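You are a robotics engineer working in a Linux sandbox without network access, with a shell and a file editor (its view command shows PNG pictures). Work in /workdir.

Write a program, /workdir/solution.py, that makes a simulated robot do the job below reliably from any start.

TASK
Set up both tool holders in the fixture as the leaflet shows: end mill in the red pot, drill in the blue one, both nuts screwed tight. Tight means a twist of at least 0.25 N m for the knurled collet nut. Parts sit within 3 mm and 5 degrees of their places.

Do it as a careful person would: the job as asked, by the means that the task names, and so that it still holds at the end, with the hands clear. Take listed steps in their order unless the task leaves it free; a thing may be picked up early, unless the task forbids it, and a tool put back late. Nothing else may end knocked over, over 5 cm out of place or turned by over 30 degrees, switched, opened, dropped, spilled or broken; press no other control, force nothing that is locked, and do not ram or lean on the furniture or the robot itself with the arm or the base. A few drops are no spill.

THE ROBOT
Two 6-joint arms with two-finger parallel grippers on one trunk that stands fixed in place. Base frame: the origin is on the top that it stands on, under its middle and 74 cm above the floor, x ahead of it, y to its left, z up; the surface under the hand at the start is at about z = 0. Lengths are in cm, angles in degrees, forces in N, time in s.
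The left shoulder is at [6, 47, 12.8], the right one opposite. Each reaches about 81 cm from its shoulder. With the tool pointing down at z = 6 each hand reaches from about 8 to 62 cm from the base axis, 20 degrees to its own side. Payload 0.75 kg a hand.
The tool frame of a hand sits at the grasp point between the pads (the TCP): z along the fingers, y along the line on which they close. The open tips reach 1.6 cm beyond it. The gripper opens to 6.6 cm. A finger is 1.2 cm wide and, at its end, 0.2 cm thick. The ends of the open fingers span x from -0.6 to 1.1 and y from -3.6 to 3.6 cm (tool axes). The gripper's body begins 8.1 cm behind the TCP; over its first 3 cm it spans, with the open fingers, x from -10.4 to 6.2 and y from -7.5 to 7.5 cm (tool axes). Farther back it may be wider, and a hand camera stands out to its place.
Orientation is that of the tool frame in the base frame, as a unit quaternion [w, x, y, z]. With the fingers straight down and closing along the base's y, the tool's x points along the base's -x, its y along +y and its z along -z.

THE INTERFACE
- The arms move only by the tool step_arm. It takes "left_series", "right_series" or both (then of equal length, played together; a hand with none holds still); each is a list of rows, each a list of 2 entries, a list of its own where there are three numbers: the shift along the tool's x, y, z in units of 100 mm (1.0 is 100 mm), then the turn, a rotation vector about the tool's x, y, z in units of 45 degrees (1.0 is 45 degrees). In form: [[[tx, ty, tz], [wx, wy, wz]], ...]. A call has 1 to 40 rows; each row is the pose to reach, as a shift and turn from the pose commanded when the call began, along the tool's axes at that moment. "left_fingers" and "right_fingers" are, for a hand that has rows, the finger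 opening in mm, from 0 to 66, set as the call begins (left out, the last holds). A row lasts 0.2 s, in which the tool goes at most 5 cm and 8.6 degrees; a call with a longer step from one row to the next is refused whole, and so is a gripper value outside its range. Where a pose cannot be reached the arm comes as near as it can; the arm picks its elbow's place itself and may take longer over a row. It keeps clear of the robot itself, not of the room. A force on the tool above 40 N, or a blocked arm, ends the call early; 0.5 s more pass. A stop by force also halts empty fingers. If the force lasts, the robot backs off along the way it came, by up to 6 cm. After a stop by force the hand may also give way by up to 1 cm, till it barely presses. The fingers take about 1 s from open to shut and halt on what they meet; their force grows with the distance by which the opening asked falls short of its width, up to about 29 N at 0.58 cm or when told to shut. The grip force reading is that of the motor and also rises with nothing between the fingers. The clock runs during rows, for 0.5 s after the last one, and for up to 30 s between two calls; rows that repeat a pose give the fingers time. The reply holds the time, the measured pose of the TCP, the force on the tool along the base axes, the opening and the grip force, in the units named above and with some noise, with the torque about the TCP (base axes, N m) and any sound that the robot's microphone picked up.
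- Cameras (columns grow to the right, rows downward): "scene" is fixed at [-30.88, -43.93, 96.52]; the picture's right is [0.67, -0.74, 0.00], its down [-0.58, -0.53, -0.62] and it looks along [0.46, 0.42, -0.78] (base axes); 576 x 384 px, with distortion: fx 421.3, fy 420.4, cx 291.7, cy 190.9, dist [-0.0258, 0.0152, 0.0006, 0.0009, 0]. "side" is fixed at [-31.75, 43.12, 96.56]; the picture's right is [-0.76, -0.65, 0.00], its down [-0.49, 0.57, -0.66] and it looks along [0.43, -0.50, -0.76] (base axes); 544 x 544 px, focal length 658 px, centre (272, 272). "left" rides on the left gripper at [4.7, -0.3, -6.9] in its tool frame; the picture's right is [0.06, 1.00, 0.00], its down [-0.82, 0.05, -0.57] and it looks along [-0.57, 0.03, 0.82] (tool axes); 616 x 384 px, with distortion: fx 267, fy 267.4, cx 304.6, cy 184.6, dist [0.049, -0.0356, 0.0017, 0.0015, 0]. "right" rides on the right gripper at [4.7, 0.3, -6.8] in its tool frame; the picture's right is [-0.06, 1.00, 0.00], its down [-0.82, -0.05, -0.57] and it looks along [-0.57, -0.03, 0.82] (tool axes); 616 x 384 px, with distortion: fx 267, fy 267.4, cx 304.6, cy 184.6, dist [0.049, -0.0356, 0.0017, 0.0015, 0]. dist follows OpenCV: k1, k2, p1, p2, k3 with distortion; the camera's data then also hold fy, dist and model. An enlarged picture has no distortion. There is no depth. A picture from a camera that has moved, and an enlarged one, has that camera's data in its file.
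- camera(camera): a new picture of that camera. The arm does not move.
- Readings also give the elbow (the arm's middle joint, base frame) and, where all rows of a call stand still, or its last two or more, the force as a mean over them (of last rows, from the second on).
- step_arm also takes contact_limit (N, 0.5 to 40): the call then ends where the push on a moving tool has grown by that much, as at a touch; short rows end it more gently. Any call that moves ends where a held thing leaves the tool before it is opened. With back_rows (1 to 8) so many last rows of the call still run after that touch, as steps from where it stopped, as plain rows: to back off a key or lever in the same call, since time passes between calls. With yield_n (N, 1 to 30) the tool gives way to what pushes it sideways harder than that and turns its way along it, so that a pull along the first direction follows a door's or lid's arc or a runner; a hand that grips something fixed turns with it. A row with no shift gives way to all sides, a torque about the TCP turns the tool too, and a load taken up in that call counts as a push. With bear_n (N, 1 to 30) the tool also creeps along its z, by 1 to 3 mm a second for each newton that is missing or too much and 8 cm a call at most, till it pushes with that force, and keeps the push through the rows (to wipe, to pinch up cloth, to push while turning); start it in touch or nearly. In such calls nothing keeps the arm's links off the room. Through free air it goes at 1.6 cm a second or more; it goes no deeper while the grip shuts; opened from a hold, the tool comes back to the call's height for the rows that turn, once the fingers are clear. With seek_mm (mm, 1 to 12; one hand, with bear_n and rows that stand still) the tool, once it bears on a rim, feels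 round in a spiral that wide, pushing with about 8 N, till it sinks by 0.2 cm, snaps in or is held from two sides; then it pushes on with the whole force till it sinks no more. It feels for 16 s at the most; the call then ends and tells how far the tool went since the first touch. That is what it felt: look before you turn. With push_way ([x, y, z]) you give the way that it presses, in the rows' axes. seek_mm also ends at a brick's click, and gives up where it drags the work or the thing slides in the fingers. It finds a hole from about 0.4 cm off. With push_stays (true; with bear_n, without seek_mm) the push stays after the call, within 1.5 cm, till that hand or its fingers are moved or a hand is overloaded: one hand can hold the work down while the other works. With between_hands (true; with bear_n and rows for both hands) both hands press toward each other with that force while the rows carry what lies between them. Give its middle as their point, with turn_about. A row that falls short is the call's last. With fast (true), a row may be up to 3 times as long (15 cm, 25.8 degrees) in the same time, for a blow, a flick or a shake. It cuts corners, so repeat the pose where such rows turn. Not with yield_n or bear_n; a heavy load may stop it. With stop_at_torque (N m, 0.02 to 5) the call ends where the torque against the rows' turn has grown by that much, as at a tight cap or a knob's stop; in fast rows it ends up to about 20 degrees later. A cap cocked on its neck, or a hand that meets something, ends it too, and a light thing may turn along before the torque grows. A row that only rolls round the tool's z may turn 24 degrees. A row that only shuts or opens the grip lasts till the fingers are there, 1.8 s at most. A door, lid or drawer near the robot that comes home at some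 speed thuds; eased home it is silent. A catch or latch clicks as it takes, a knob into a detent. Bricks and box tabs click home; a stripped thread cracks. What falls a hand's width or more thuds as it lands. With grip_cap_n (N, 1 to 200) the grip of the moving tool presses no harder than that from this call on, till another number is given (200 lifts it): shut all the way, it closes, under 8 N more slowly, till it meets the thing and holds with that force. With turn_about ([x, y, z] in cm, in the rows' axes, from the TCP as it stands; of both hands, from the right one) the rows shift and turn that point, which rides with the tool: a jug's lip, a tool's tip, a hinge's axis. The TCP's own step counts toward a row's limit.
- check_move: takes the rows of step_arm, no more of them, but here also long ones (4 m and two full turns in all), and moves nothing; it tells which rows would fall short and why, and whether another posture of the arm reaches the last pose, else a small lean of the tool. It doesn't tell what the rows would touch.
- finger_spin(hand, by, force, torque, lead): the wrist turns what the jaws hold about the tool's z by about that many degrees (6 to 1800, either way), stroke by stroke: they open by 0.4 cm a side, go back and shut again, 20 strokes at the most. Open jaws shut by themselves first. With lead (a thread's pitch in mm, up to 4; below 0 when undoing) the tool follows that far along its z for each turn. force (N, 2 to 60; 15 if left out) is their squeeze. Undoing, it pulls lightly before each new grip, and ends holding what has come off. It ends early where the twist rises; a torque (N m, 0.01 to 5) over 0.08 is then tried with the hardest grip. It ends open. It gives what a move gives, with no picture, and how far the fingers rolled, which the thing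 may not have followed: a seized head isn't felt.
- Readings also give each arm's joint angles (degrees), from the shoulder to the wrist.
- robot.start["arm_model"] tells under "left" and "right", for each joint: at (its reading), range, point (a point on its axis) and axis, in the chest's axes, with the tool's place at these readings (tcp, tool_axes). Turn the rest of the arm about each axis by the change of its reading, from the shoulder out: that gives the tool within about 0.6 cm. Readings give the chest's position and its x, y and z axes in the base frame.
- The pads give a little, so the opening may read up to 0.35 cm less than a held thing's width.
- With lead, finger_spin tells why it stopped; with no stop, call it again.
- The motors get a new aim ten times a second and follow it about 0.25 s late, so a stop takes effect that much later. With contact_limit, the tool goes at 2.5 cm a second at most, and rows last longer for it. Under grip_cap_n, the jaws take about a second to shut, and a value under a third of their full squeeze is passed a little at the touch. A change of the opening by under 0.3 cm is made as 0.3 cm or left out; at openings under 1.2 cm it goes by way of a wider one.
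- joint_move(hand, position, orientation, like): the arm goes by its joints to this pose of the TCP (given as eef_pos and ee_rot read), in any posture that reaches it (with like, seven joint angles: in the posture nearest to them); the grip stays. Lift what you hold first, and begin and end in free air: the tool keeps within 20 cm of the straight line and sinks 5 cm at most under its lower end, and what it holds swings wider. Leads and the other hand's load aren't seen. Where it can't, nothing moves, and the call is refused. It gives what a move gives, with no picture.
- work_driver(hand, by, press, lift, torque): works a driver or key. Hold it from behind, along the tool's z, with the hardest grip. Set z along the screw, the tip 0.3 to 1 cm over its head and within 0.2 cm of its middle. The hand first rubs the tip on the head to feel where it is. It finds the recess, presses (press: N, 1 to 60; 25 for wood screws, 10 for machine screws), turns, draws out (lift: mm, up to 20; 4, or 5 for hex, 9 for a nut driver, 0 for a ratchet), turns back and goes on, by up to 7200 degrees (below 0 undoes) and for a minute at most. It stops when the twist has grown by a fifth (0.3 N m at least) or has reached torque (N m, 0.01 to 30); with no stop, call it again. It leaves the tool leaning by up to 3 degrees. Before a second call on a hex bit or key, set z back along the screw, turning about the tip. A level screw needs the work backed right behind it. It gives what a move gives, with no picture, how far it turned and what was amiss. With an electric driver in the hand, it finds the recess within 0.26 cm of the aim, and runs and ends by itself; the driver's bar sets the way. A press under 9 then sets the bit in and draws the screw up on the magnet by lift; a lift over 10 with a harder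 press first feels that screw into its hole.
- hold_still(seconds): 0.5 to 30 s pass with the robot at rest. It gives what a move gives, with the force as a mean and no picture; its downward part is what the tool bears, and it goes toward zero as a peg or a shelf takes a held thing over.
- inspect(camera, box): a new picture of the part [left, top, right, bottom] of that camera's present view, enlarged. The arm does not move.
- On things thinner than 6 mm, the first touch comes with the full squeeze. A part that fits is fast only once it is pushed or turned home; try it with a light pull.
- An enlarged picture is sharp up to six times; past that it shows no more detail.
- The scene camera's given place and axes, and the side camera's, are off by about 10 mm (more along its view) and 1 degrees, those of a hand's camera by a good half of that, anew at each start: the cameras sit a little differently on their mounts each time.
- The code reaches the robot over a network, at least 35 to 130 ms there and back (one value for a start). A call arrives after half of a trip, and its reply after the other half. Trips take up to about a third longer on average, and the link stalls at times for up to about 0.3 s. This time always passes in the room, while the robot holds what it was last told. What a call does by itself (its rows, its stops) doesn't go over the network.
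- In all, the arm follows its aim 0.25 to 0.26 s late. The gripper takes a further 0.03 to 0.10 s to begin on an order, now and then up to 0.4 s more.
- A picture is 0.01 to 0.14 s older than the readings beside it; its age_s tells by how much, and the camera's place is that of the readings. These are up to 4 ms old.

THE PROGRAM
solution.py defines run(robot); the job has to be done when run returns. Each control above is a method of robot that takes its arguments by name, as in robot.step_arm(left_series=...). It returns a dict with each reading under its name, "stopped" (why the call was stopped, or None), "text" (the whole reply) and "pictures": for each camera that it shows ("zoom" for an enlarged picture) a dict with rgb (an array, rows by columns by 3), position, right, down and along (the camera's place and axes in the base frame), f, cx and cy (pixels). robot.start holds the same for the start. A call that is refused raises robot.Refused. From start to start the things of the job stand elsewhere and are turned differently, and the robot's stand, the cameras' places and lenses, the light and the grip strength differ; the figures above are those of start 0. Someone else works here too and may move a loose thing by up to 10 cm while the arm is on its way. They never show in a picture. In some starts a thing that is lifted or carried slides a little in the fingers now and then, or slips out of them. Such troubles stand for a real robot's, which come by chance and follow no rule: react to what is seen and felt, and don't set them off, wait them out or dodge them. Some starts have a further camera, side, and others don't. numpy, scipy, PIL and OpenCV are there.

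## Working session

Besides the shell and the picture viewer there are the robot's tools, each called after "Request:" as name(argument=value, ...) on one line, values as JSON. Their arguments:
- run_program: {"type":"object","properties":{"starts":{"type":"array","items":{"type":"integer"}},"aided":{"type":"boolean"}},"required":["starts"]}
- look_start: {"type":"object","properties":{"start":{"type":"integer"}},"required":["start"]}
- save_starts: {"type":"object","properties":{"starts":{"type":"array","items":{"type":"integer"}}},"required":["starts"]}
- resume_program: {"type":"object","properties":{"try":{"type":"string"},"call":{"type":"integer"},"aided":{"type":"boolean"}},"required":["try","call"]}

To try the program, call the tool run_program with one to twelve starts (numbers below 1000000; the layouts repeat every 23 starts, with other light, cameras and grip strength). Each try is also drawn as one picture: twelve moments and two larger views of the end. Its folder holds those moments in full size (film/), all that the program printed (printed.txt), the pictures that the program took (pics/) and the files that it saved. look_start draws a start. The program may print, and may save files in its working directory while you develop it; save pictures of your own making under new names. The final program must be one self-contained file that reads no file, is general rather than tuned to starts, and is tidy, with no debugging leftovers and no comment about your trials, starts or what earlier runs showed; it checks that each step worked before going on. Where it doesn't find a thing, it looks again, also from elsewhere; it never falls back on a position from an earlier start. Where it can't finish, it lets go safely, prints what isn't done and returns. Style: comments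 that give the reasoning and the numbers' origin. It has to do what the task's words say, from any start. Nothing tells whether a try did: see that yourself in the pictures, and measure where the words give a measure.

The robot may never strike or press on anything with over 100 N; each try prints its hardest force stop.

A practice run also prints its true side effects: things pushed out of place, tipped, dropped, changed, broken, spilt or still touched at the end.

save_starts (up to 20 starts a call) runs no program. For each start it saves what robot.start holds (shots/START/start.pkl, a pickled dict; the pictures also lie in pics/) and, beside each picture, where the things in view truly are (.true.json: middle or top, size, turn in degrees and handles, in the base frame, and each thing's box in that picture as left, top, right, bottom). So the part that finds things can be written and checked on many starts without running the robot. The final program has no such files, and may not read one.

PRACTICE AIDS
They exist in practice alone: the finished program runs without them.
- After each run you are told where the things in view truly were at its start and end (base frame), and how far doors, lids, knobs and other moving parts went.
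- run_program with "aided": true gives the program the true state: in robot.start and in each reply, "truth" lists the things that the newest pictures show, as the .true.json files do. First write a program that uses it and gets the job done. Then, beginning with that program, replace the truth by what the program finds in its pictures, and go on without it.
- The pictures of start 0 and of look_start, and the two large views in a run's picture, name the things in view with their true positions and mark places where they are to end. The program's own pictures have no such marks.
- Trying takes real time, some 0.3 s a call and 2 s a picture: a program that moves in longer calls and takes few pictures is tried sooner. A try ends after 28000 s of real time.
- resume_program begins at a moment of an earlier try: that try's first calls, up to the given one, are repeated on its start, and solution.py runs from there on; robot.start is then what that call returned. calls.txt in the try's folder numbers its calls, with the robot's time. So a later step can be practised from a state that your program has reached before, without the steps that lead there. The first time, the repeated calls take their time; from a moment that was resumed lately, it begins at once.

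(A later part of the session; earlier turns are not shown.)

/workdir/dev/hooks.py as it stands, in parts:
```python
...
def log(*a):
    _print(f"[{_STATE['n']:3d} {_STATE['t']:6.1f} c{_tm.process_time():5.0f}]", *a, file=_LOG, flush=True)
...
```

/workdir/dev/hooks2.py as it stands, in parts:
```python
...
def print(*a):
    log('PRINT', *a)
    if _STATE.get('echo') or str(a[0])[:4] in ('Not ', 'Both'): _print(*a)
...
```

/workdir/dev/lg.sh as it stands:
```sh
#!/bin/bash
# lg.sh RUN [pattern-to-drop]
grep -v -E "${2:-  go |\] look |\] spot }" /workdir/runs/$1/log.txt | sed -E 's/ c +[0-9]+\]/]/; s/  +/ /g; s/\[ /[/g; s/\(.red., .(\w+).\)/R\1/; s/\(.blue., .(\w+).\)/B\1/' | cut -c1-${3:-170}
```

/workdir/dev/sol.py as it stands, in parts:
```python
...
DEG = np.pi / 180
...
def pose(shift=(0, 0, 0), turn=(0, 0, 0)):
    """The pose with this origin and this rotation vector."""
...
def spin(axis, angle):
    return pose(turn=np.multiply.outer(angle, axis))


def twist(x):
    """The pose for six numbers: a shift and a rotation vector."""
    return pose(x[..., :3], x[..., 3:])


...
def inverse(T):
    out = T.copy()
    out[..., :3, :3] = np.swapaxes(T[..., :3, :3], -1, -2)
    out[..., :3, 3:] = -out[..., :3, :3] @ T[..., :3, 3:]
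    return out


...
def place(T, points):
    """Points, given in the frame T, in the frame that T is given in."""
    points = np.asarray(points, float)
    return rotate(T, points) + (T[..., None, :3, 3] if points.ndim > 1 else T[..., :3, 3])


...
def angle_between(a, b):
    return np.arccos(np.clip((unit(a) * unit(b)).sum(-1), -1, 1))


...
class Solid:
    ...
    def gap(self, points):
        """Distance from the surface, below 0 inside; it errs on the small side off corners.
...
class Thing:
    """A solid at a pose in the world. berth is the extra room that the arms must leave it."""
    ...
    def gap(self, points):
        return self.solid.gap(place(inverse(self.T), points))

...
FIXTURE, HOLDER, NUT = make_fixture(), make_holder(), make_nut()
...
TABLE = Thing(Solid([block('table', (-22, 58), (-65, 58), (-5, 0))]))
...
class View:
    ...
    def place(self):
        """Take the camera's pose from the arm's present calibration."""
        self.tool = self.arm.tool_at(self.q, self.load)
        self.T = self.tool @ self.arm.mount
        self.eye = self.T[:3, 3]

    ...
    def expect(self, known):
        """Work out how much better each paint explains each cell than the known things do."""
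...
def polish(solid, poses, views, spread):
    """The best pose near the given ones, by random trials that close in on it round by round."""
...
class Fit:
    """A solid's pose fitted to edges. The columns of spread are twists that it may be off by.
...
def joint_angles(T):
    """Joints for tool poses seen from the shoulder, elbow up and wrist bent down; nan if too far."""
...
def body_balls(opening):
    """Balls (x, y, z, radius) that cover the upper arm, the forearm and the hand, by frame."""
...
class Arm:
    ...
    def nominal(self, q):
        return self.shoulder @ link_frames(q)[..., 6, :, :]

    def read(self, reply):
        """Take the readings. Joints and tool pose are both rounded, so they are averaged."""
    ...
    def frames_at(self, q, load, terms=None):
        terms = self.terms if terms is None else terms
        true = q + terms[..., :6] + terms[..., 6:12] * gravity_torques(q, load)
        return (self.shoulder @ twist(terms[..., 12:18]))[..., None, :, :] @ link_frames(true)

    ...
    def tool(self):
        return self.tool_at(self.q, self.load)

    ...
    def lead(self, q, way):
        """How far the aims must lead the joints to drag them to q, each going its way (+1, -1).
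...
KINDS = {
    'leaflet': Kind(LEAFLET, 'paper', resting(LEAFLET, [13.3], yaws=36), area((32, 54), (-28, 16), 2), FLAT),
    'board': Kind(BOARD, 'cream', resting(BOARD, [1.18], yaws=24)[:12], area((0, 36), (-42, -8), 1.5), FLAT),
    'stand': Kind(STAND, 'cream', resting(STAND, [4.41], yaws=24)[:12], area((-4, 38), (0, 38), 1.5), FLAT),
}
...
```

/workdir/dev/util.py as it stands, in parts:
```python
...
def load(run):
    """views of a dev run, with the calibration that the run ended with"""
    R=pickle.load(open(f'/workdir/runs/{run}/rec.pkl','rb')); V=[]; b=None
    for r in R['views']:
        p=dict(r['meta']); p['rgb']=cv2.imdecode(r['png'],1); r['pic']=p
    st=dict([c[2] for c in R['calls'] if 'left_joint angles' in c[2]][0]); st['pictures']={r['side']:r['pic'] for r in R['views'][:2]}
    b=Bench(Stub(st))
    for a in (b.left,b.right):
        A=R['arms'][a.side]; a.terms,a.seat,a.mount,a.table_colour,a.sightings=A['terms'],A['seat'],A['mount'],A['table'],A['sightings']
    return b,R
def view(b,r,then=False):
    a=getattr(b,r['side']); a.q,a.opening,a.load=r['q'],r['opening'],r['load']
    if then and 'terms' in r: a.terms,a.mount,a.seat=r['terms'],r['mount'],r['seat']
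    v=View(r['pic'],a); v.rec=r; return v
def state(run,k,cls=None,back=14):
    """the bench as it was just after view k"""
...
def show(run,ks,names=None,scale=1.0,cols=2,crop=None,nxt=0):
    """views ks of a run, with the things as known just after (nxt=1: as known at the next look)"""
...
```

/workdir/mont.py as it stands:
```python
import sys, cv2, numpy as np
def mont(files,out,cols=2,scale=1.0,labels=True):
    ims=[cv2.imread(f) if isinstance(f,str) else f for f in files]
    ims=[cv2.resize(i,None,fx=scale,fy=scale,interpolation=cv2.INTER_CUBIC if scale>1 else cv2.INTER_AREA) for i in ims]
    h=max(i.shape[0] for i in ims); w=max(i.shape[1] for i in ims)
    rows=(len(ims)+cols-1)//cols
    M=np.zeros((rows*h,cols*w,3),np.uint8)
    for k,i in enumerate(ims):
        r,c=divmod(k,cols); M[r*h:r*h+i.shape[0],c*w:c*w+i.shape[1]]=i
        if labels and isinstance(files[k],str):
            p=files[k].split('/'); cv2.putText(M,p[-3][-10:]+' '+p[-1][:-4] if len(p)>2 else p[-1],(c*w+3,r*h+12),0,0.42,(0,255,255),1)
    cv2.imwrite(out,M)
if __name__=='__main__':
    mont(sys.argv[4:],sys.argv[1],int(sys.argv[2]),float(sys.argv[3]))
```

```bash
cd /workdir; bash dev/lg.sh 026_start6 "\] spot |nudge|CHECKP" 220 | awk -F'[][ ]+' '$2>=94 && $2<=101' | sed -E 's/dq \[[^]]*\]//' ;  bash dev/lg.sh 026_start9 "\] spot |nudge|CHECKP" 220 | awk -F'[][ ]+' '$2>=143 && $2<=149' | sed -E 's/dq \[[^]]*\]//'
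```

```text
[94 225.8] go l v 3 tcp [16.77 -2.07 11.03] err [-0.06 -0.04 -0.02]  F [0. 2. -3.] M -0.17
[94 225.8] lower 3.85 short -0.02 tcp [16.77 -2.07 11.03] F [0.3, 1.9, -2.9]
[95 225.8] look 29 left tcp [16.9 -2.07 11.02] q [-57. 40. 78. -65. 90. -64.] anch True (0.8, 119, 0.08)
[95 225.8] measure foot [-7.42 0.03 3.42] slant -69.8 side 0.0 | [16.38 -2.24 2.87] tilt 0.7 alike 2 w 4.56 TRUE d [-0.71 -0.02 0.18] tilt 1
[96 227.5] fingers [4.9] -> 4.86 0.1 z 11.01
[97 228.5] fingers [5.6] -> 5.55 0.3 z 11.03
[98 230.5] go l v 10 tcp [22.74 0.26 13.75] err [-0.07 -0.16 0.26]  F [-10. 10. 2.] M 0.28
[99 235.4] go l v 20.0 tcp [41.12 44.08 30.27] err [-0.03 0.11 -0.16]  F [11. -1. 7.] M -0.01
[99 235.4] turning_plan room 3.6 sweep 90
[100 240.2] go r v 20.0 tcp [16.14 -1.94 22.32] err [0.12 0.07 0.15]  F [-4. -13. -4.] M -0.03
[101 240.2] look 30 right tcp [16.15 -1.98 22.31] q [77. 22. 62. -1. 100. -47.] anch True (0.81, 154, 0.11)
[143 337.6] look 46 left tcp [13.33 0.52 11.31] q [-60. 42. 72. -60. 102. -60.] anch True (0.8, 115, 0.1)
[143 337.6] measure foot [-7.55 0.05 3.64] slant -68.5 side -0.2 | [12.67 0.59 2.96] tilt 0.8 alike 2 w 4.55 TRUE d [0.11 -0.01 0.09] tilt 1
[144 339.7] fingers [4.9] -> 4.93 0.0 z 11.20
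[145 340.5] fingers [5.6] -> 5.63 0.0 z 11.22
[146 342.5] go l v 10 tcp [19.67 1.01 13.79] err [-0.12 -0.08 0.07]  F [-11. 13. -0.] M 0.2
[147 347.2] go l v 20.0 tcp [40.68 44.36 30.29] err [-0.17 0.1 -0.01]  F [10. -1. 8.] M 0.0
[147 347.2] turning_plan room 2.2 sweep 90
[148 352.2] go r v 20.0 tcp [12.93 0.69 22.05] err [0.26 -0.03 -0.21]  F [-2. -15. -6.] M -0.03
[149 352.2] look 47 right tcp [12.92 0.64 22.02] q [82. 27. 54. -0. 100. -49.] anch True (0.72, 191, 0.07)
```

```bash
cd /workdir/dev; cat > t53.py <<'EOF'
from util import *
def rows_q(arm,R,n,side):
    kw=R['calls'][n-1][1]; prev=[c[2] for c in R['calls'][:n-1] if side+'_joint angles' in c[2]][-1]
    arm.read(prev); T0=arm.nominal(arm.q+arm.lead(arm.q,np.zeros(6)))
    st=np.array(kw[side+'_series']).reshape(-1,6)*np.repeat([10,45*DEG],3)
    q=joint_angles(inverse(arm.shoulder)@T0@twist(st)); return q-arm.lead(q,np.zeros(6))
for run,k,ns in (('026_start6',29,(98,99)),('026_start9',46,(146,147))):
    h,R=state(run,k,Job,1); arm=h.left; arm.load=0; L=h.things['leaflet']
    for n in ns:
        q=rows_q(arm,R,n,'left'); fr=arm.frames_at(q,0); body=body_balls(5.6)
        for i in range(0,len(q)):
            g={l:(L.gap(place(fr[i,l],b[:,:3]))-b[:,3]) for l,b in body.items()}
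            if min(g[2].min(),g[6].min())<5: print(run[-6:],n,i,(q[i]/DEG).round(),'fore %.1f'%g[2].min(),body[2][g[2].argmin()],'hand %.1f'%g[6].min(),body[6][g[6].argmin()])
EOF
python3 t53.py
```

```text
start6 98 0 [-57.  40.  77. -65.  90. -64.] fore 3.1 [ 0.  0. 30.  4.] hand 1.0 [ -4.  -2. -19.   4.]
start6 98 1 [-55.  40.  77. -65.  91. -64.] fore 2.3 [ 0.  0. 30.  4.] hand 0.2 [ -4.  -2. -19.   4.]
start6 98 2 [-54.  40.  75. -64.  94. -65.] fore 0.5 [ 0.  0. 30.  4.] hand -0.9 [ -4.  -2. -19.   4.]
start6 98 3 [-52.  40.  73. -63.  96. -66.] fore -1.3 [ 0.  0. 30.  4.] hand -2.0 [ -4.  -2. -19.   4.]
start6 98 4 [-50.  41.  71. -63.  97. -66.] fore -1.3 [ 0.  0. 30.  4.] hand -2.8 [ -4.  -2. -19.   4.]
start6 98 5 [-50.  41.  71. -63.  98. -67.] fore -1.0 [ 0.  0. 30.  4.] hand -3.2 [ -4.  -2. -19.   4.]
start6 98 6 [-50.  41.  71. -63.  98. -67.] fore -1.0 [ 0.  0. 30.  4.] hand -3.2 [ -4.  -2. -19.   4.]
start6 99 0 [-50.  39.  70. -63.  98. -66.] fore 0.6 [ 0.  0. 30.  4.] hand -2.3 [ -4.  -2. -19.   4.]
start6 99 1 [-51.  37.  69. -64.  99. -68.] fore 2.5 [ 0.  0. 30.  4.] hand -1.1 [ -4.   2. -19.   4.]
start6 99 2 [-51.  35.  65. -65. 102. -74.] fore 4.3 [ 0.  0. 30.  4.] hand 1.3 [ -4.   2. -15.   4.]
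start6 99 3 [-51.  33.  61. -66. 104. -79.] fore 4.0 [ 0.  0. 18.  4.] hand 2.3 [ -9.2  -6.3 -11.5   1.2]
start6 99 4 [-48.  31.  61. -63. 105. -77.] fore 3.1 [ 0.  0. 30.  4.] hand 2.9 [-9.2 -4.5 -9.3  1.2]
start6 99 5 [-45.  29.  62. -59. 106. -71.] fore 4.9 [ 0.  0. 30.  4.] hand 2.4 [ -4.  -2. -19.   4.]
start6 99 6 [-42.  27.  62. -54. 106. -66.] fore 7.0 [ 0.  0. 30.  4.] hand 2.2 [ -9.2  -6.3 -11.5   1.2]
start6 99 7 [-38.  24.  63. -49. 107. -60.] fore 9.6 [ 0.  0. 30.  4.] hand 1.4 [ -9.2  -4.5 -11.5   1.2]
start6 99 8 [-35.  22.  63. -44. 107. -53.] fore 12.5 [ 0.  0. 30.  4.] hand 1.2 [-9.2 -2.7 -9.3  1.2]
start6 99 9 [-31.  19.  64. -39. 108. -47.] fore 15.6 [ 0.  0. 30.  4.] hand 4.1 [-9.2 -4.5 -9.3  1.2]
start9 146 0 [-60.  43.  71. -59. 103. -60.] fore 2.7 [ 0.  0. 30.  4.] hand 1.3 [ -4.  -2. -19.   4.]
start9 146 1 [-58.  43.  69. -59. 104. -61.] fore 1.4 [ 0.  0. 30.  4.] hand 0.5 [ -4.  -2. -19.   4.]
start9 146 2 [-57.  44.  65. -58. 107. -62.] fore -0.4 [ 0.  0. 30.  4.] hand -0.7 [ -4.  -2. -19.   4.]
start9 146 3 [-55.  46.  61. -59. 110. -64.] fore -1.0 [ 0.  0. 30.  4.] hand -1.7 [ -4.  -2. -19.   4.]
start9 146 4 [-54.  47.  58. -59. 111. -65.] fore -0.6 [ 0.  0. 30.  4.] hand -2.5 [ -4.  -2. -19.   4.]
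start9 146 5 [-54.  47.  57. -59. 112. -65.] fore -0.4 [ 0.  0. 30.  4.] hand -2.9 [ -4.  -2. -19.   4.]
start9 146 6 [-54.  47.  57. -59. 112. -65.] fore -0.4 [ 0.  0. 30.  4.] hand -2.9 [ -4.  -2. -19.   4.]
start9 147 0 [-54.  45.  58. -59. 112. -65.] fore 0.9 [ 0.  0. 30.  4.] hand -2.6 [ -4.  -2. -19.   4.]
start9 147 1 [-55.  44.  55. -61. 113. -68.] fore 2.4 [ 0.  0. 30.  4.] hand -0.2 [ -4.   2. -19.   4.]
start9 147 2 [-55.  42.  50. -63. 116. -74.] fore 4.4 [ 0.  0. 30.  4.] hand 1.8 [ -4.   2. -19.   4.]
start9 147 3 [-55.  41.  45. -66. 119. -80.] fore 3.8 [ 0.  0. 18.  4.] hand 3.2 [ -9.2  -6.3 -11.5   1.2]
start9 147 4 [-51.  38.  47. -62. 119. -75.] fore 4.0 [ 0.  0. 26.  4.] hand 2.5 [ -4.   2. -19.   4.]
start9 147 5 [-47.  35.  49. -56. 118. -69.] fore 6.4 [ 0.  0. 30.  4.] hand 2.5 [ -4.   2. -19.   4.]
start9 147 6 [-43.  31.  51. -51. 117. -62.] fore 9.1 [ 0.  0. 30.  4.] hand 1.2 [ -9.2   0.9 -11.5   1.2]
start9 147 7 [-39.  28.  53. -46. 117. -55.] fore 12.3 [ 0.  0. 30.  4.] hand 0.7 [-9.2 -2.7 -9.3  1.2]
start9 147 8 [-35.  25.  54. -41. 116. -49.] fore 15.6 [ 0.  0. 30.  4.] hand 3.7 [-9.2 -4.5 -9.3  1.2]
```

```bash
cd /workdir/dev; cat > t54.py <<'EOF'
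from util import *
import re
FL=pose(NUT.middle)@spin(X,np.pi)@pose(-NUT.middle)
ims=[]
for run in sys.argv[1:]:
    b,R=load(run); txt=open(f'/workdir/runs/{run}/log.txt').read()
    ms={int(m.group(1)):m.group(2) for m in re.finditer(r'\[ *(\d+) [^\]]*\] (measure|confirm) (.*)',txt)}
    for k,r in enumerate(R['views']):
        if r['n'] not in ms or 'after' not in r: continue
        v=view(b,r,True); Ts=r['after']
        nuts=[n for n in Ts if n[1]=='nut']
        nm=min(nuts,key=lambda n:np.linalg.norm(place(Ts[n],NUT.middle)-v.tool[:3,3]))
        T=Ts[nm]; mid=place(T,NUT.middle)
        if np.linalg.norm(mid-place(v.tool,[0,0,8 if ms[r['n']]=='confirm' else 1]))>3: continue
        tr=[t for t in r['truth'] or () if 'nut' in t['name']]
        if not tr: continue
        t=min(tr,key=lambda t:np.linalg.norm(t['centre']-mid))
        others=[Thing(FIXTURE if n=='fixture' else KINDS[n].solid,x) for n,x in Ts.items() if n!=nm]; v.expect([TABLE]+others)
        sp=np.diag([.15,.15,.15,.04,.04,.04]); out=[]
        for G in (T,T@FL):
            g,sc=polish(NUT,G[None],[v],sp); f=Fit(NUT,g,[v],others,sp,(4,3,2,2)); out.append((f.count*(f.support-.3),f.support,sc))
        if r['n']>500 and len(ims)%3: ims.append(None); continue
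        print(run[-6:],r['n'],ms[r['n']][:4],'est %.0f true %.0f'%(angle_between(T[:3,2],Z)/DEG,t['tilt']),'| %.0f %.2f %.2f | %.0f %.2f %.2f'%(out[0]+out[1])); ims.append(None)
EOF
python3 t54.py 026_start9 026_start0 026_start2 026_start7; python3 - <<'EOF'
from util import *
b,R=load('026_start9'); ks=[k for k,r in enumerate(R['views']) if r['n'] in (364,368,396,400,419,464,469,471)]
cv2.imwrite('/tmp/v.png',show('026_start9',ks,['nut'],1.0,4,(160,60,470,384)))
EOF
```

```text
start9 263 conf est 0 true 0 | 82 0.72 0.82 | 51 0.68 0.71
start9 267 meas est 1 true 0 | 70 0.71 0.64 | 15 0.40 0.50
start9 269 meas est 0 true 1 | 67 0.70 0.69 | 24 0.45 0.42
start9 271 meas est 1 true 1 | 65 0.71 0.66 | 27 0.49 0.44
start9 275 meas est 0 true 1 | 57 0.66 0.61 | 28 0.50 0.44
start9 364 conf est 0 true 0 | 75 0.74 0.86 | 56 0.68 0.62
start9 368 meas est 0 true 0 | 28 0.47 0.73 | 28 0.49 0.53
start9 380 conf est 0 true 0 | 91 0.77 0.85 | 52 0.69 0.59
start9 384 meas est 1 true 0 | 79 0.80 0.71 | 37 0.56 0.54
start9 396 conf est 0 true 123 | 40 0.51 0.67 | 38 0.54 0.64
start9 400 meas est 15 true 124 | 10 0.37 0.49 | 22 0.44 0.58
start9 402 meas est 15 true 110 | 23 0.44 0.45 | 11 0.38 0.51
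start9 405 meas est 15 true 110 | 17 0.40 0.50 | 7 0.35 0.50
start9 409 meas est 51 true 129 | 44 0.56 0.51 | 71 0.81 0.66
start9 410 meas est 51 true 129 | 42 0.55 0.52 | 70 0.79 0.65
start9 411 meas est 51 true 129 | 48 0.58 0.47 | 69 0.79 0.60
start9 412 meas est 51 true 129 | 37 0.52 0.51 | 47 0.63 0.66
start9 417 meas est 55 true 125 | 38 0.52 0.53 | 63 0.75 0.65
start9 419 meas est 0 true 180 | 58 0.64 0.55 | 72 0.81 0.64
start9 421 meas est 1 true 180 | 66 0.69 0.51 | 68 0.78 0.60
start9 432 meas est 4 true 178 | 46 0.57 0.64 | 63 0.73 0.63
start9 434 meas est 3 true 178 | 51 0.60 0.57 | 79 0.84 0.74
start9 436 meas est 0 true 178 | 31 0.50 0.54 | 72 0.79 0.63
start9 438 meas est 1 true 179 | 55 0.62 0.50 | 70 0.78 0.61
start9 452 meas est 8 true 176 | 61 0.65 0.56 | 64 0.74 0.67
start9 454 meas est 74 true 101 | 34 0.50 0.50 | 46 0.61 0.64
start9 464 conf est 89 true 90 | 47 0.56 0.73 | 80 0.74 0.92
start9 469 meas est 89 true 90 | 42 0.55 0.46 | 63 0.71 0.64
start9 471 meas est 1 true 178 | 57 0.65 0.61 | 65 0.73 0.79
start9 473 meas est 0 true 178 | 56 0.68 0.41 | 63 0.75 0.53
start9 478 meas est 1 true 180 | 54 0.63 0.67 | 69 0.75 0.81
start9 480 meas est 0 true 178 | 54 0.62 0.64 | 62 0.71 0.82
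start9 482 meas est 0 true 178 | 59 0.69 0.47 | 58 0.72 0.60
start9 493 meas est 2 true 179 | 50 0.63 0.49 | 43 0.61 0.56
start9 513 meas est 0 true 179 | 33 0.51 0.47 | 78 0.86 0.57
start9 524 meas est 1 true 179 | 29 0.48 0.46 | 57 0.71 0.55
start9 532 meas est 0 true 177 | 33 0.51 0.43 | 60 0.74 0.53
start9 553 meas est 0 true 179 | 21 0.43 0.30 | 64 0.73 0.65
start9 559 meas est 1 true 177 | 15 0.40 0.53 | 59 0.76 0.59
start9 577 meas est 2 true 173 | 36 0.56 0.54 | 57 0.72 0.53
start9 592 meas est 1 true 176 | 46 0.59 0.53 | 56 0.68 0.60
start9 606 meas est 0 true 179 | 19 0.42 0.49 | 61 0.73 0.62
start9 616 meas est 1 true 176 | 34 0.53 0.51 | 25 0.50 0.51
start0 258 conf est 0 true 0 | 77 0.74 0.92 | 44 0.64 0.74
start0 263 meas est 0 true 0 | 56 0.63 0.62 | 33 0.52 0.52
start0 265 meas est 1 true 0 | 72 0.73 0.71 | 28 0.49 0.49
start0 267 meas est 0 true 0 | 67 0.72 0.59 | 31 0.53 0.48
start0 272 meas est 1 true 0 | 68 0.72 0.59 | 30 0.51 0.47
start0 358 conf est 0 true 0 | 78 0.70 0.85 | 44 0.61 0.75
start0 362 meas est 1 true 0 | 58 0.66 0.69 | 10 0.37 0.49
start0 364 meas est 2 true 1 | 43 0.56 0.68 | 9 0.36 0.38
start0 366 meas est 0 true 1 | 48 0.58 0.70 | 7 0.35 0.39
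start0 368 meas est 0 true 1 | 50 0.63 0.58 | 21 0.47 0.35
start0 370 meas est 2 true 2 | 48 0.62 0.59 | 13 0.40 0.33
start2 199 conf est 0 true 0 | 79 0.71 0.84 | 41 0.60 0.62
start2 204 meas est 1 true 0 | 50 0.60 0.64 | 35 0.53 0.47
start2 206 meas est 0 true 1 | 63 0.67 0.66 | 29 0.50 0.37
start2 208 meas est 1 true 1 | 63 0.69 0.56 | 23 0.47 0.35
start2 211 meas est 1 true 1 | 51 0.62 0.62 | 19 0.44 0.38
start2 352 conf est 0 true 0 | 70 0.66 0.81 | 51 0.63 0.65
start2 357 meas est 1 true 0 | 43 0.55 0.67 | 28 0.48 0.40
start2 359 meas est 2 true 1 | 54 0.62 0.67 | 26 0.49 0.40
start2 361 meas est 0 true 0 | 46 0.57 0.70 | 25 0.47 0.45
start2 363 meas est 0 true 1 | 48 0.61 0.60 | 29 0.52 0.38
start2 375 meas est 1 true 0 | 57 0.68 0.64 | 27 0.51 0.45
start7 262 conf est 0 true 0 | 89 0.76 0.86 | 51 0.63 0.69
start7 267 meas est 1 true 0 | 74 0.74 0.64 | 7 0.35 0.52
start7 269 meas est 0 true 0 | 72 0.73 0.67 | 25 0.46 0.43
start7 271 meas est 0 true 1 | 49 0.61 0.55 | 12 0.39 0.35
start7 273 meas est 0 true 1 | 65 0.71 0.57 | 16 0.41 0.38
start7 350 conf est 0 true 0 | 90 0.77 0.93 | 42 0.62 0.68
start7 355 meas est 1 true 0 | 66 0.70 0.64 | 33 0.53 0.55
start7 357 meas est 0 true 0 | 55 0.64 0.64 | 18 0.42 0.36
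start7 359 meas est 0 true 0 | 48 0.63 0.52 | 18 0.44 0.40
start7 363 meas est 1 true 0 | 57 0.69 0.49 | 19 0.44 0.41
```

View /tmp/v.png

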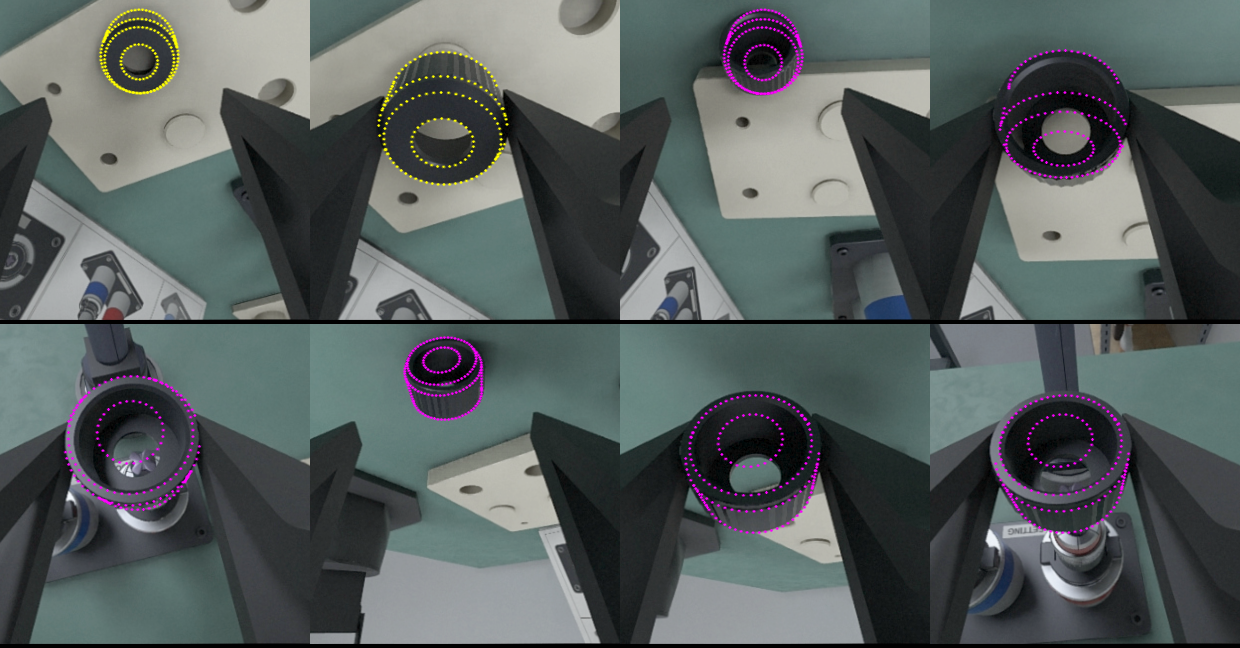

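```bash
cd /workdir && ls && wc -l src/*
```

```text
build.py
dev
exp
log.txt
mont.py
pics
runs
shots
solution.py
src
start0
v
    19 src/00_head.py
    70 src/10_geom.py
   231 src/20_solids.py
   122 src/25_shapes.py
   309 src/30_vision.py
   368 src/40_arm.py
   417 src/50_bench.py
   340 src/60_hands.py
   305 src/70_job.py
  2181 total
```

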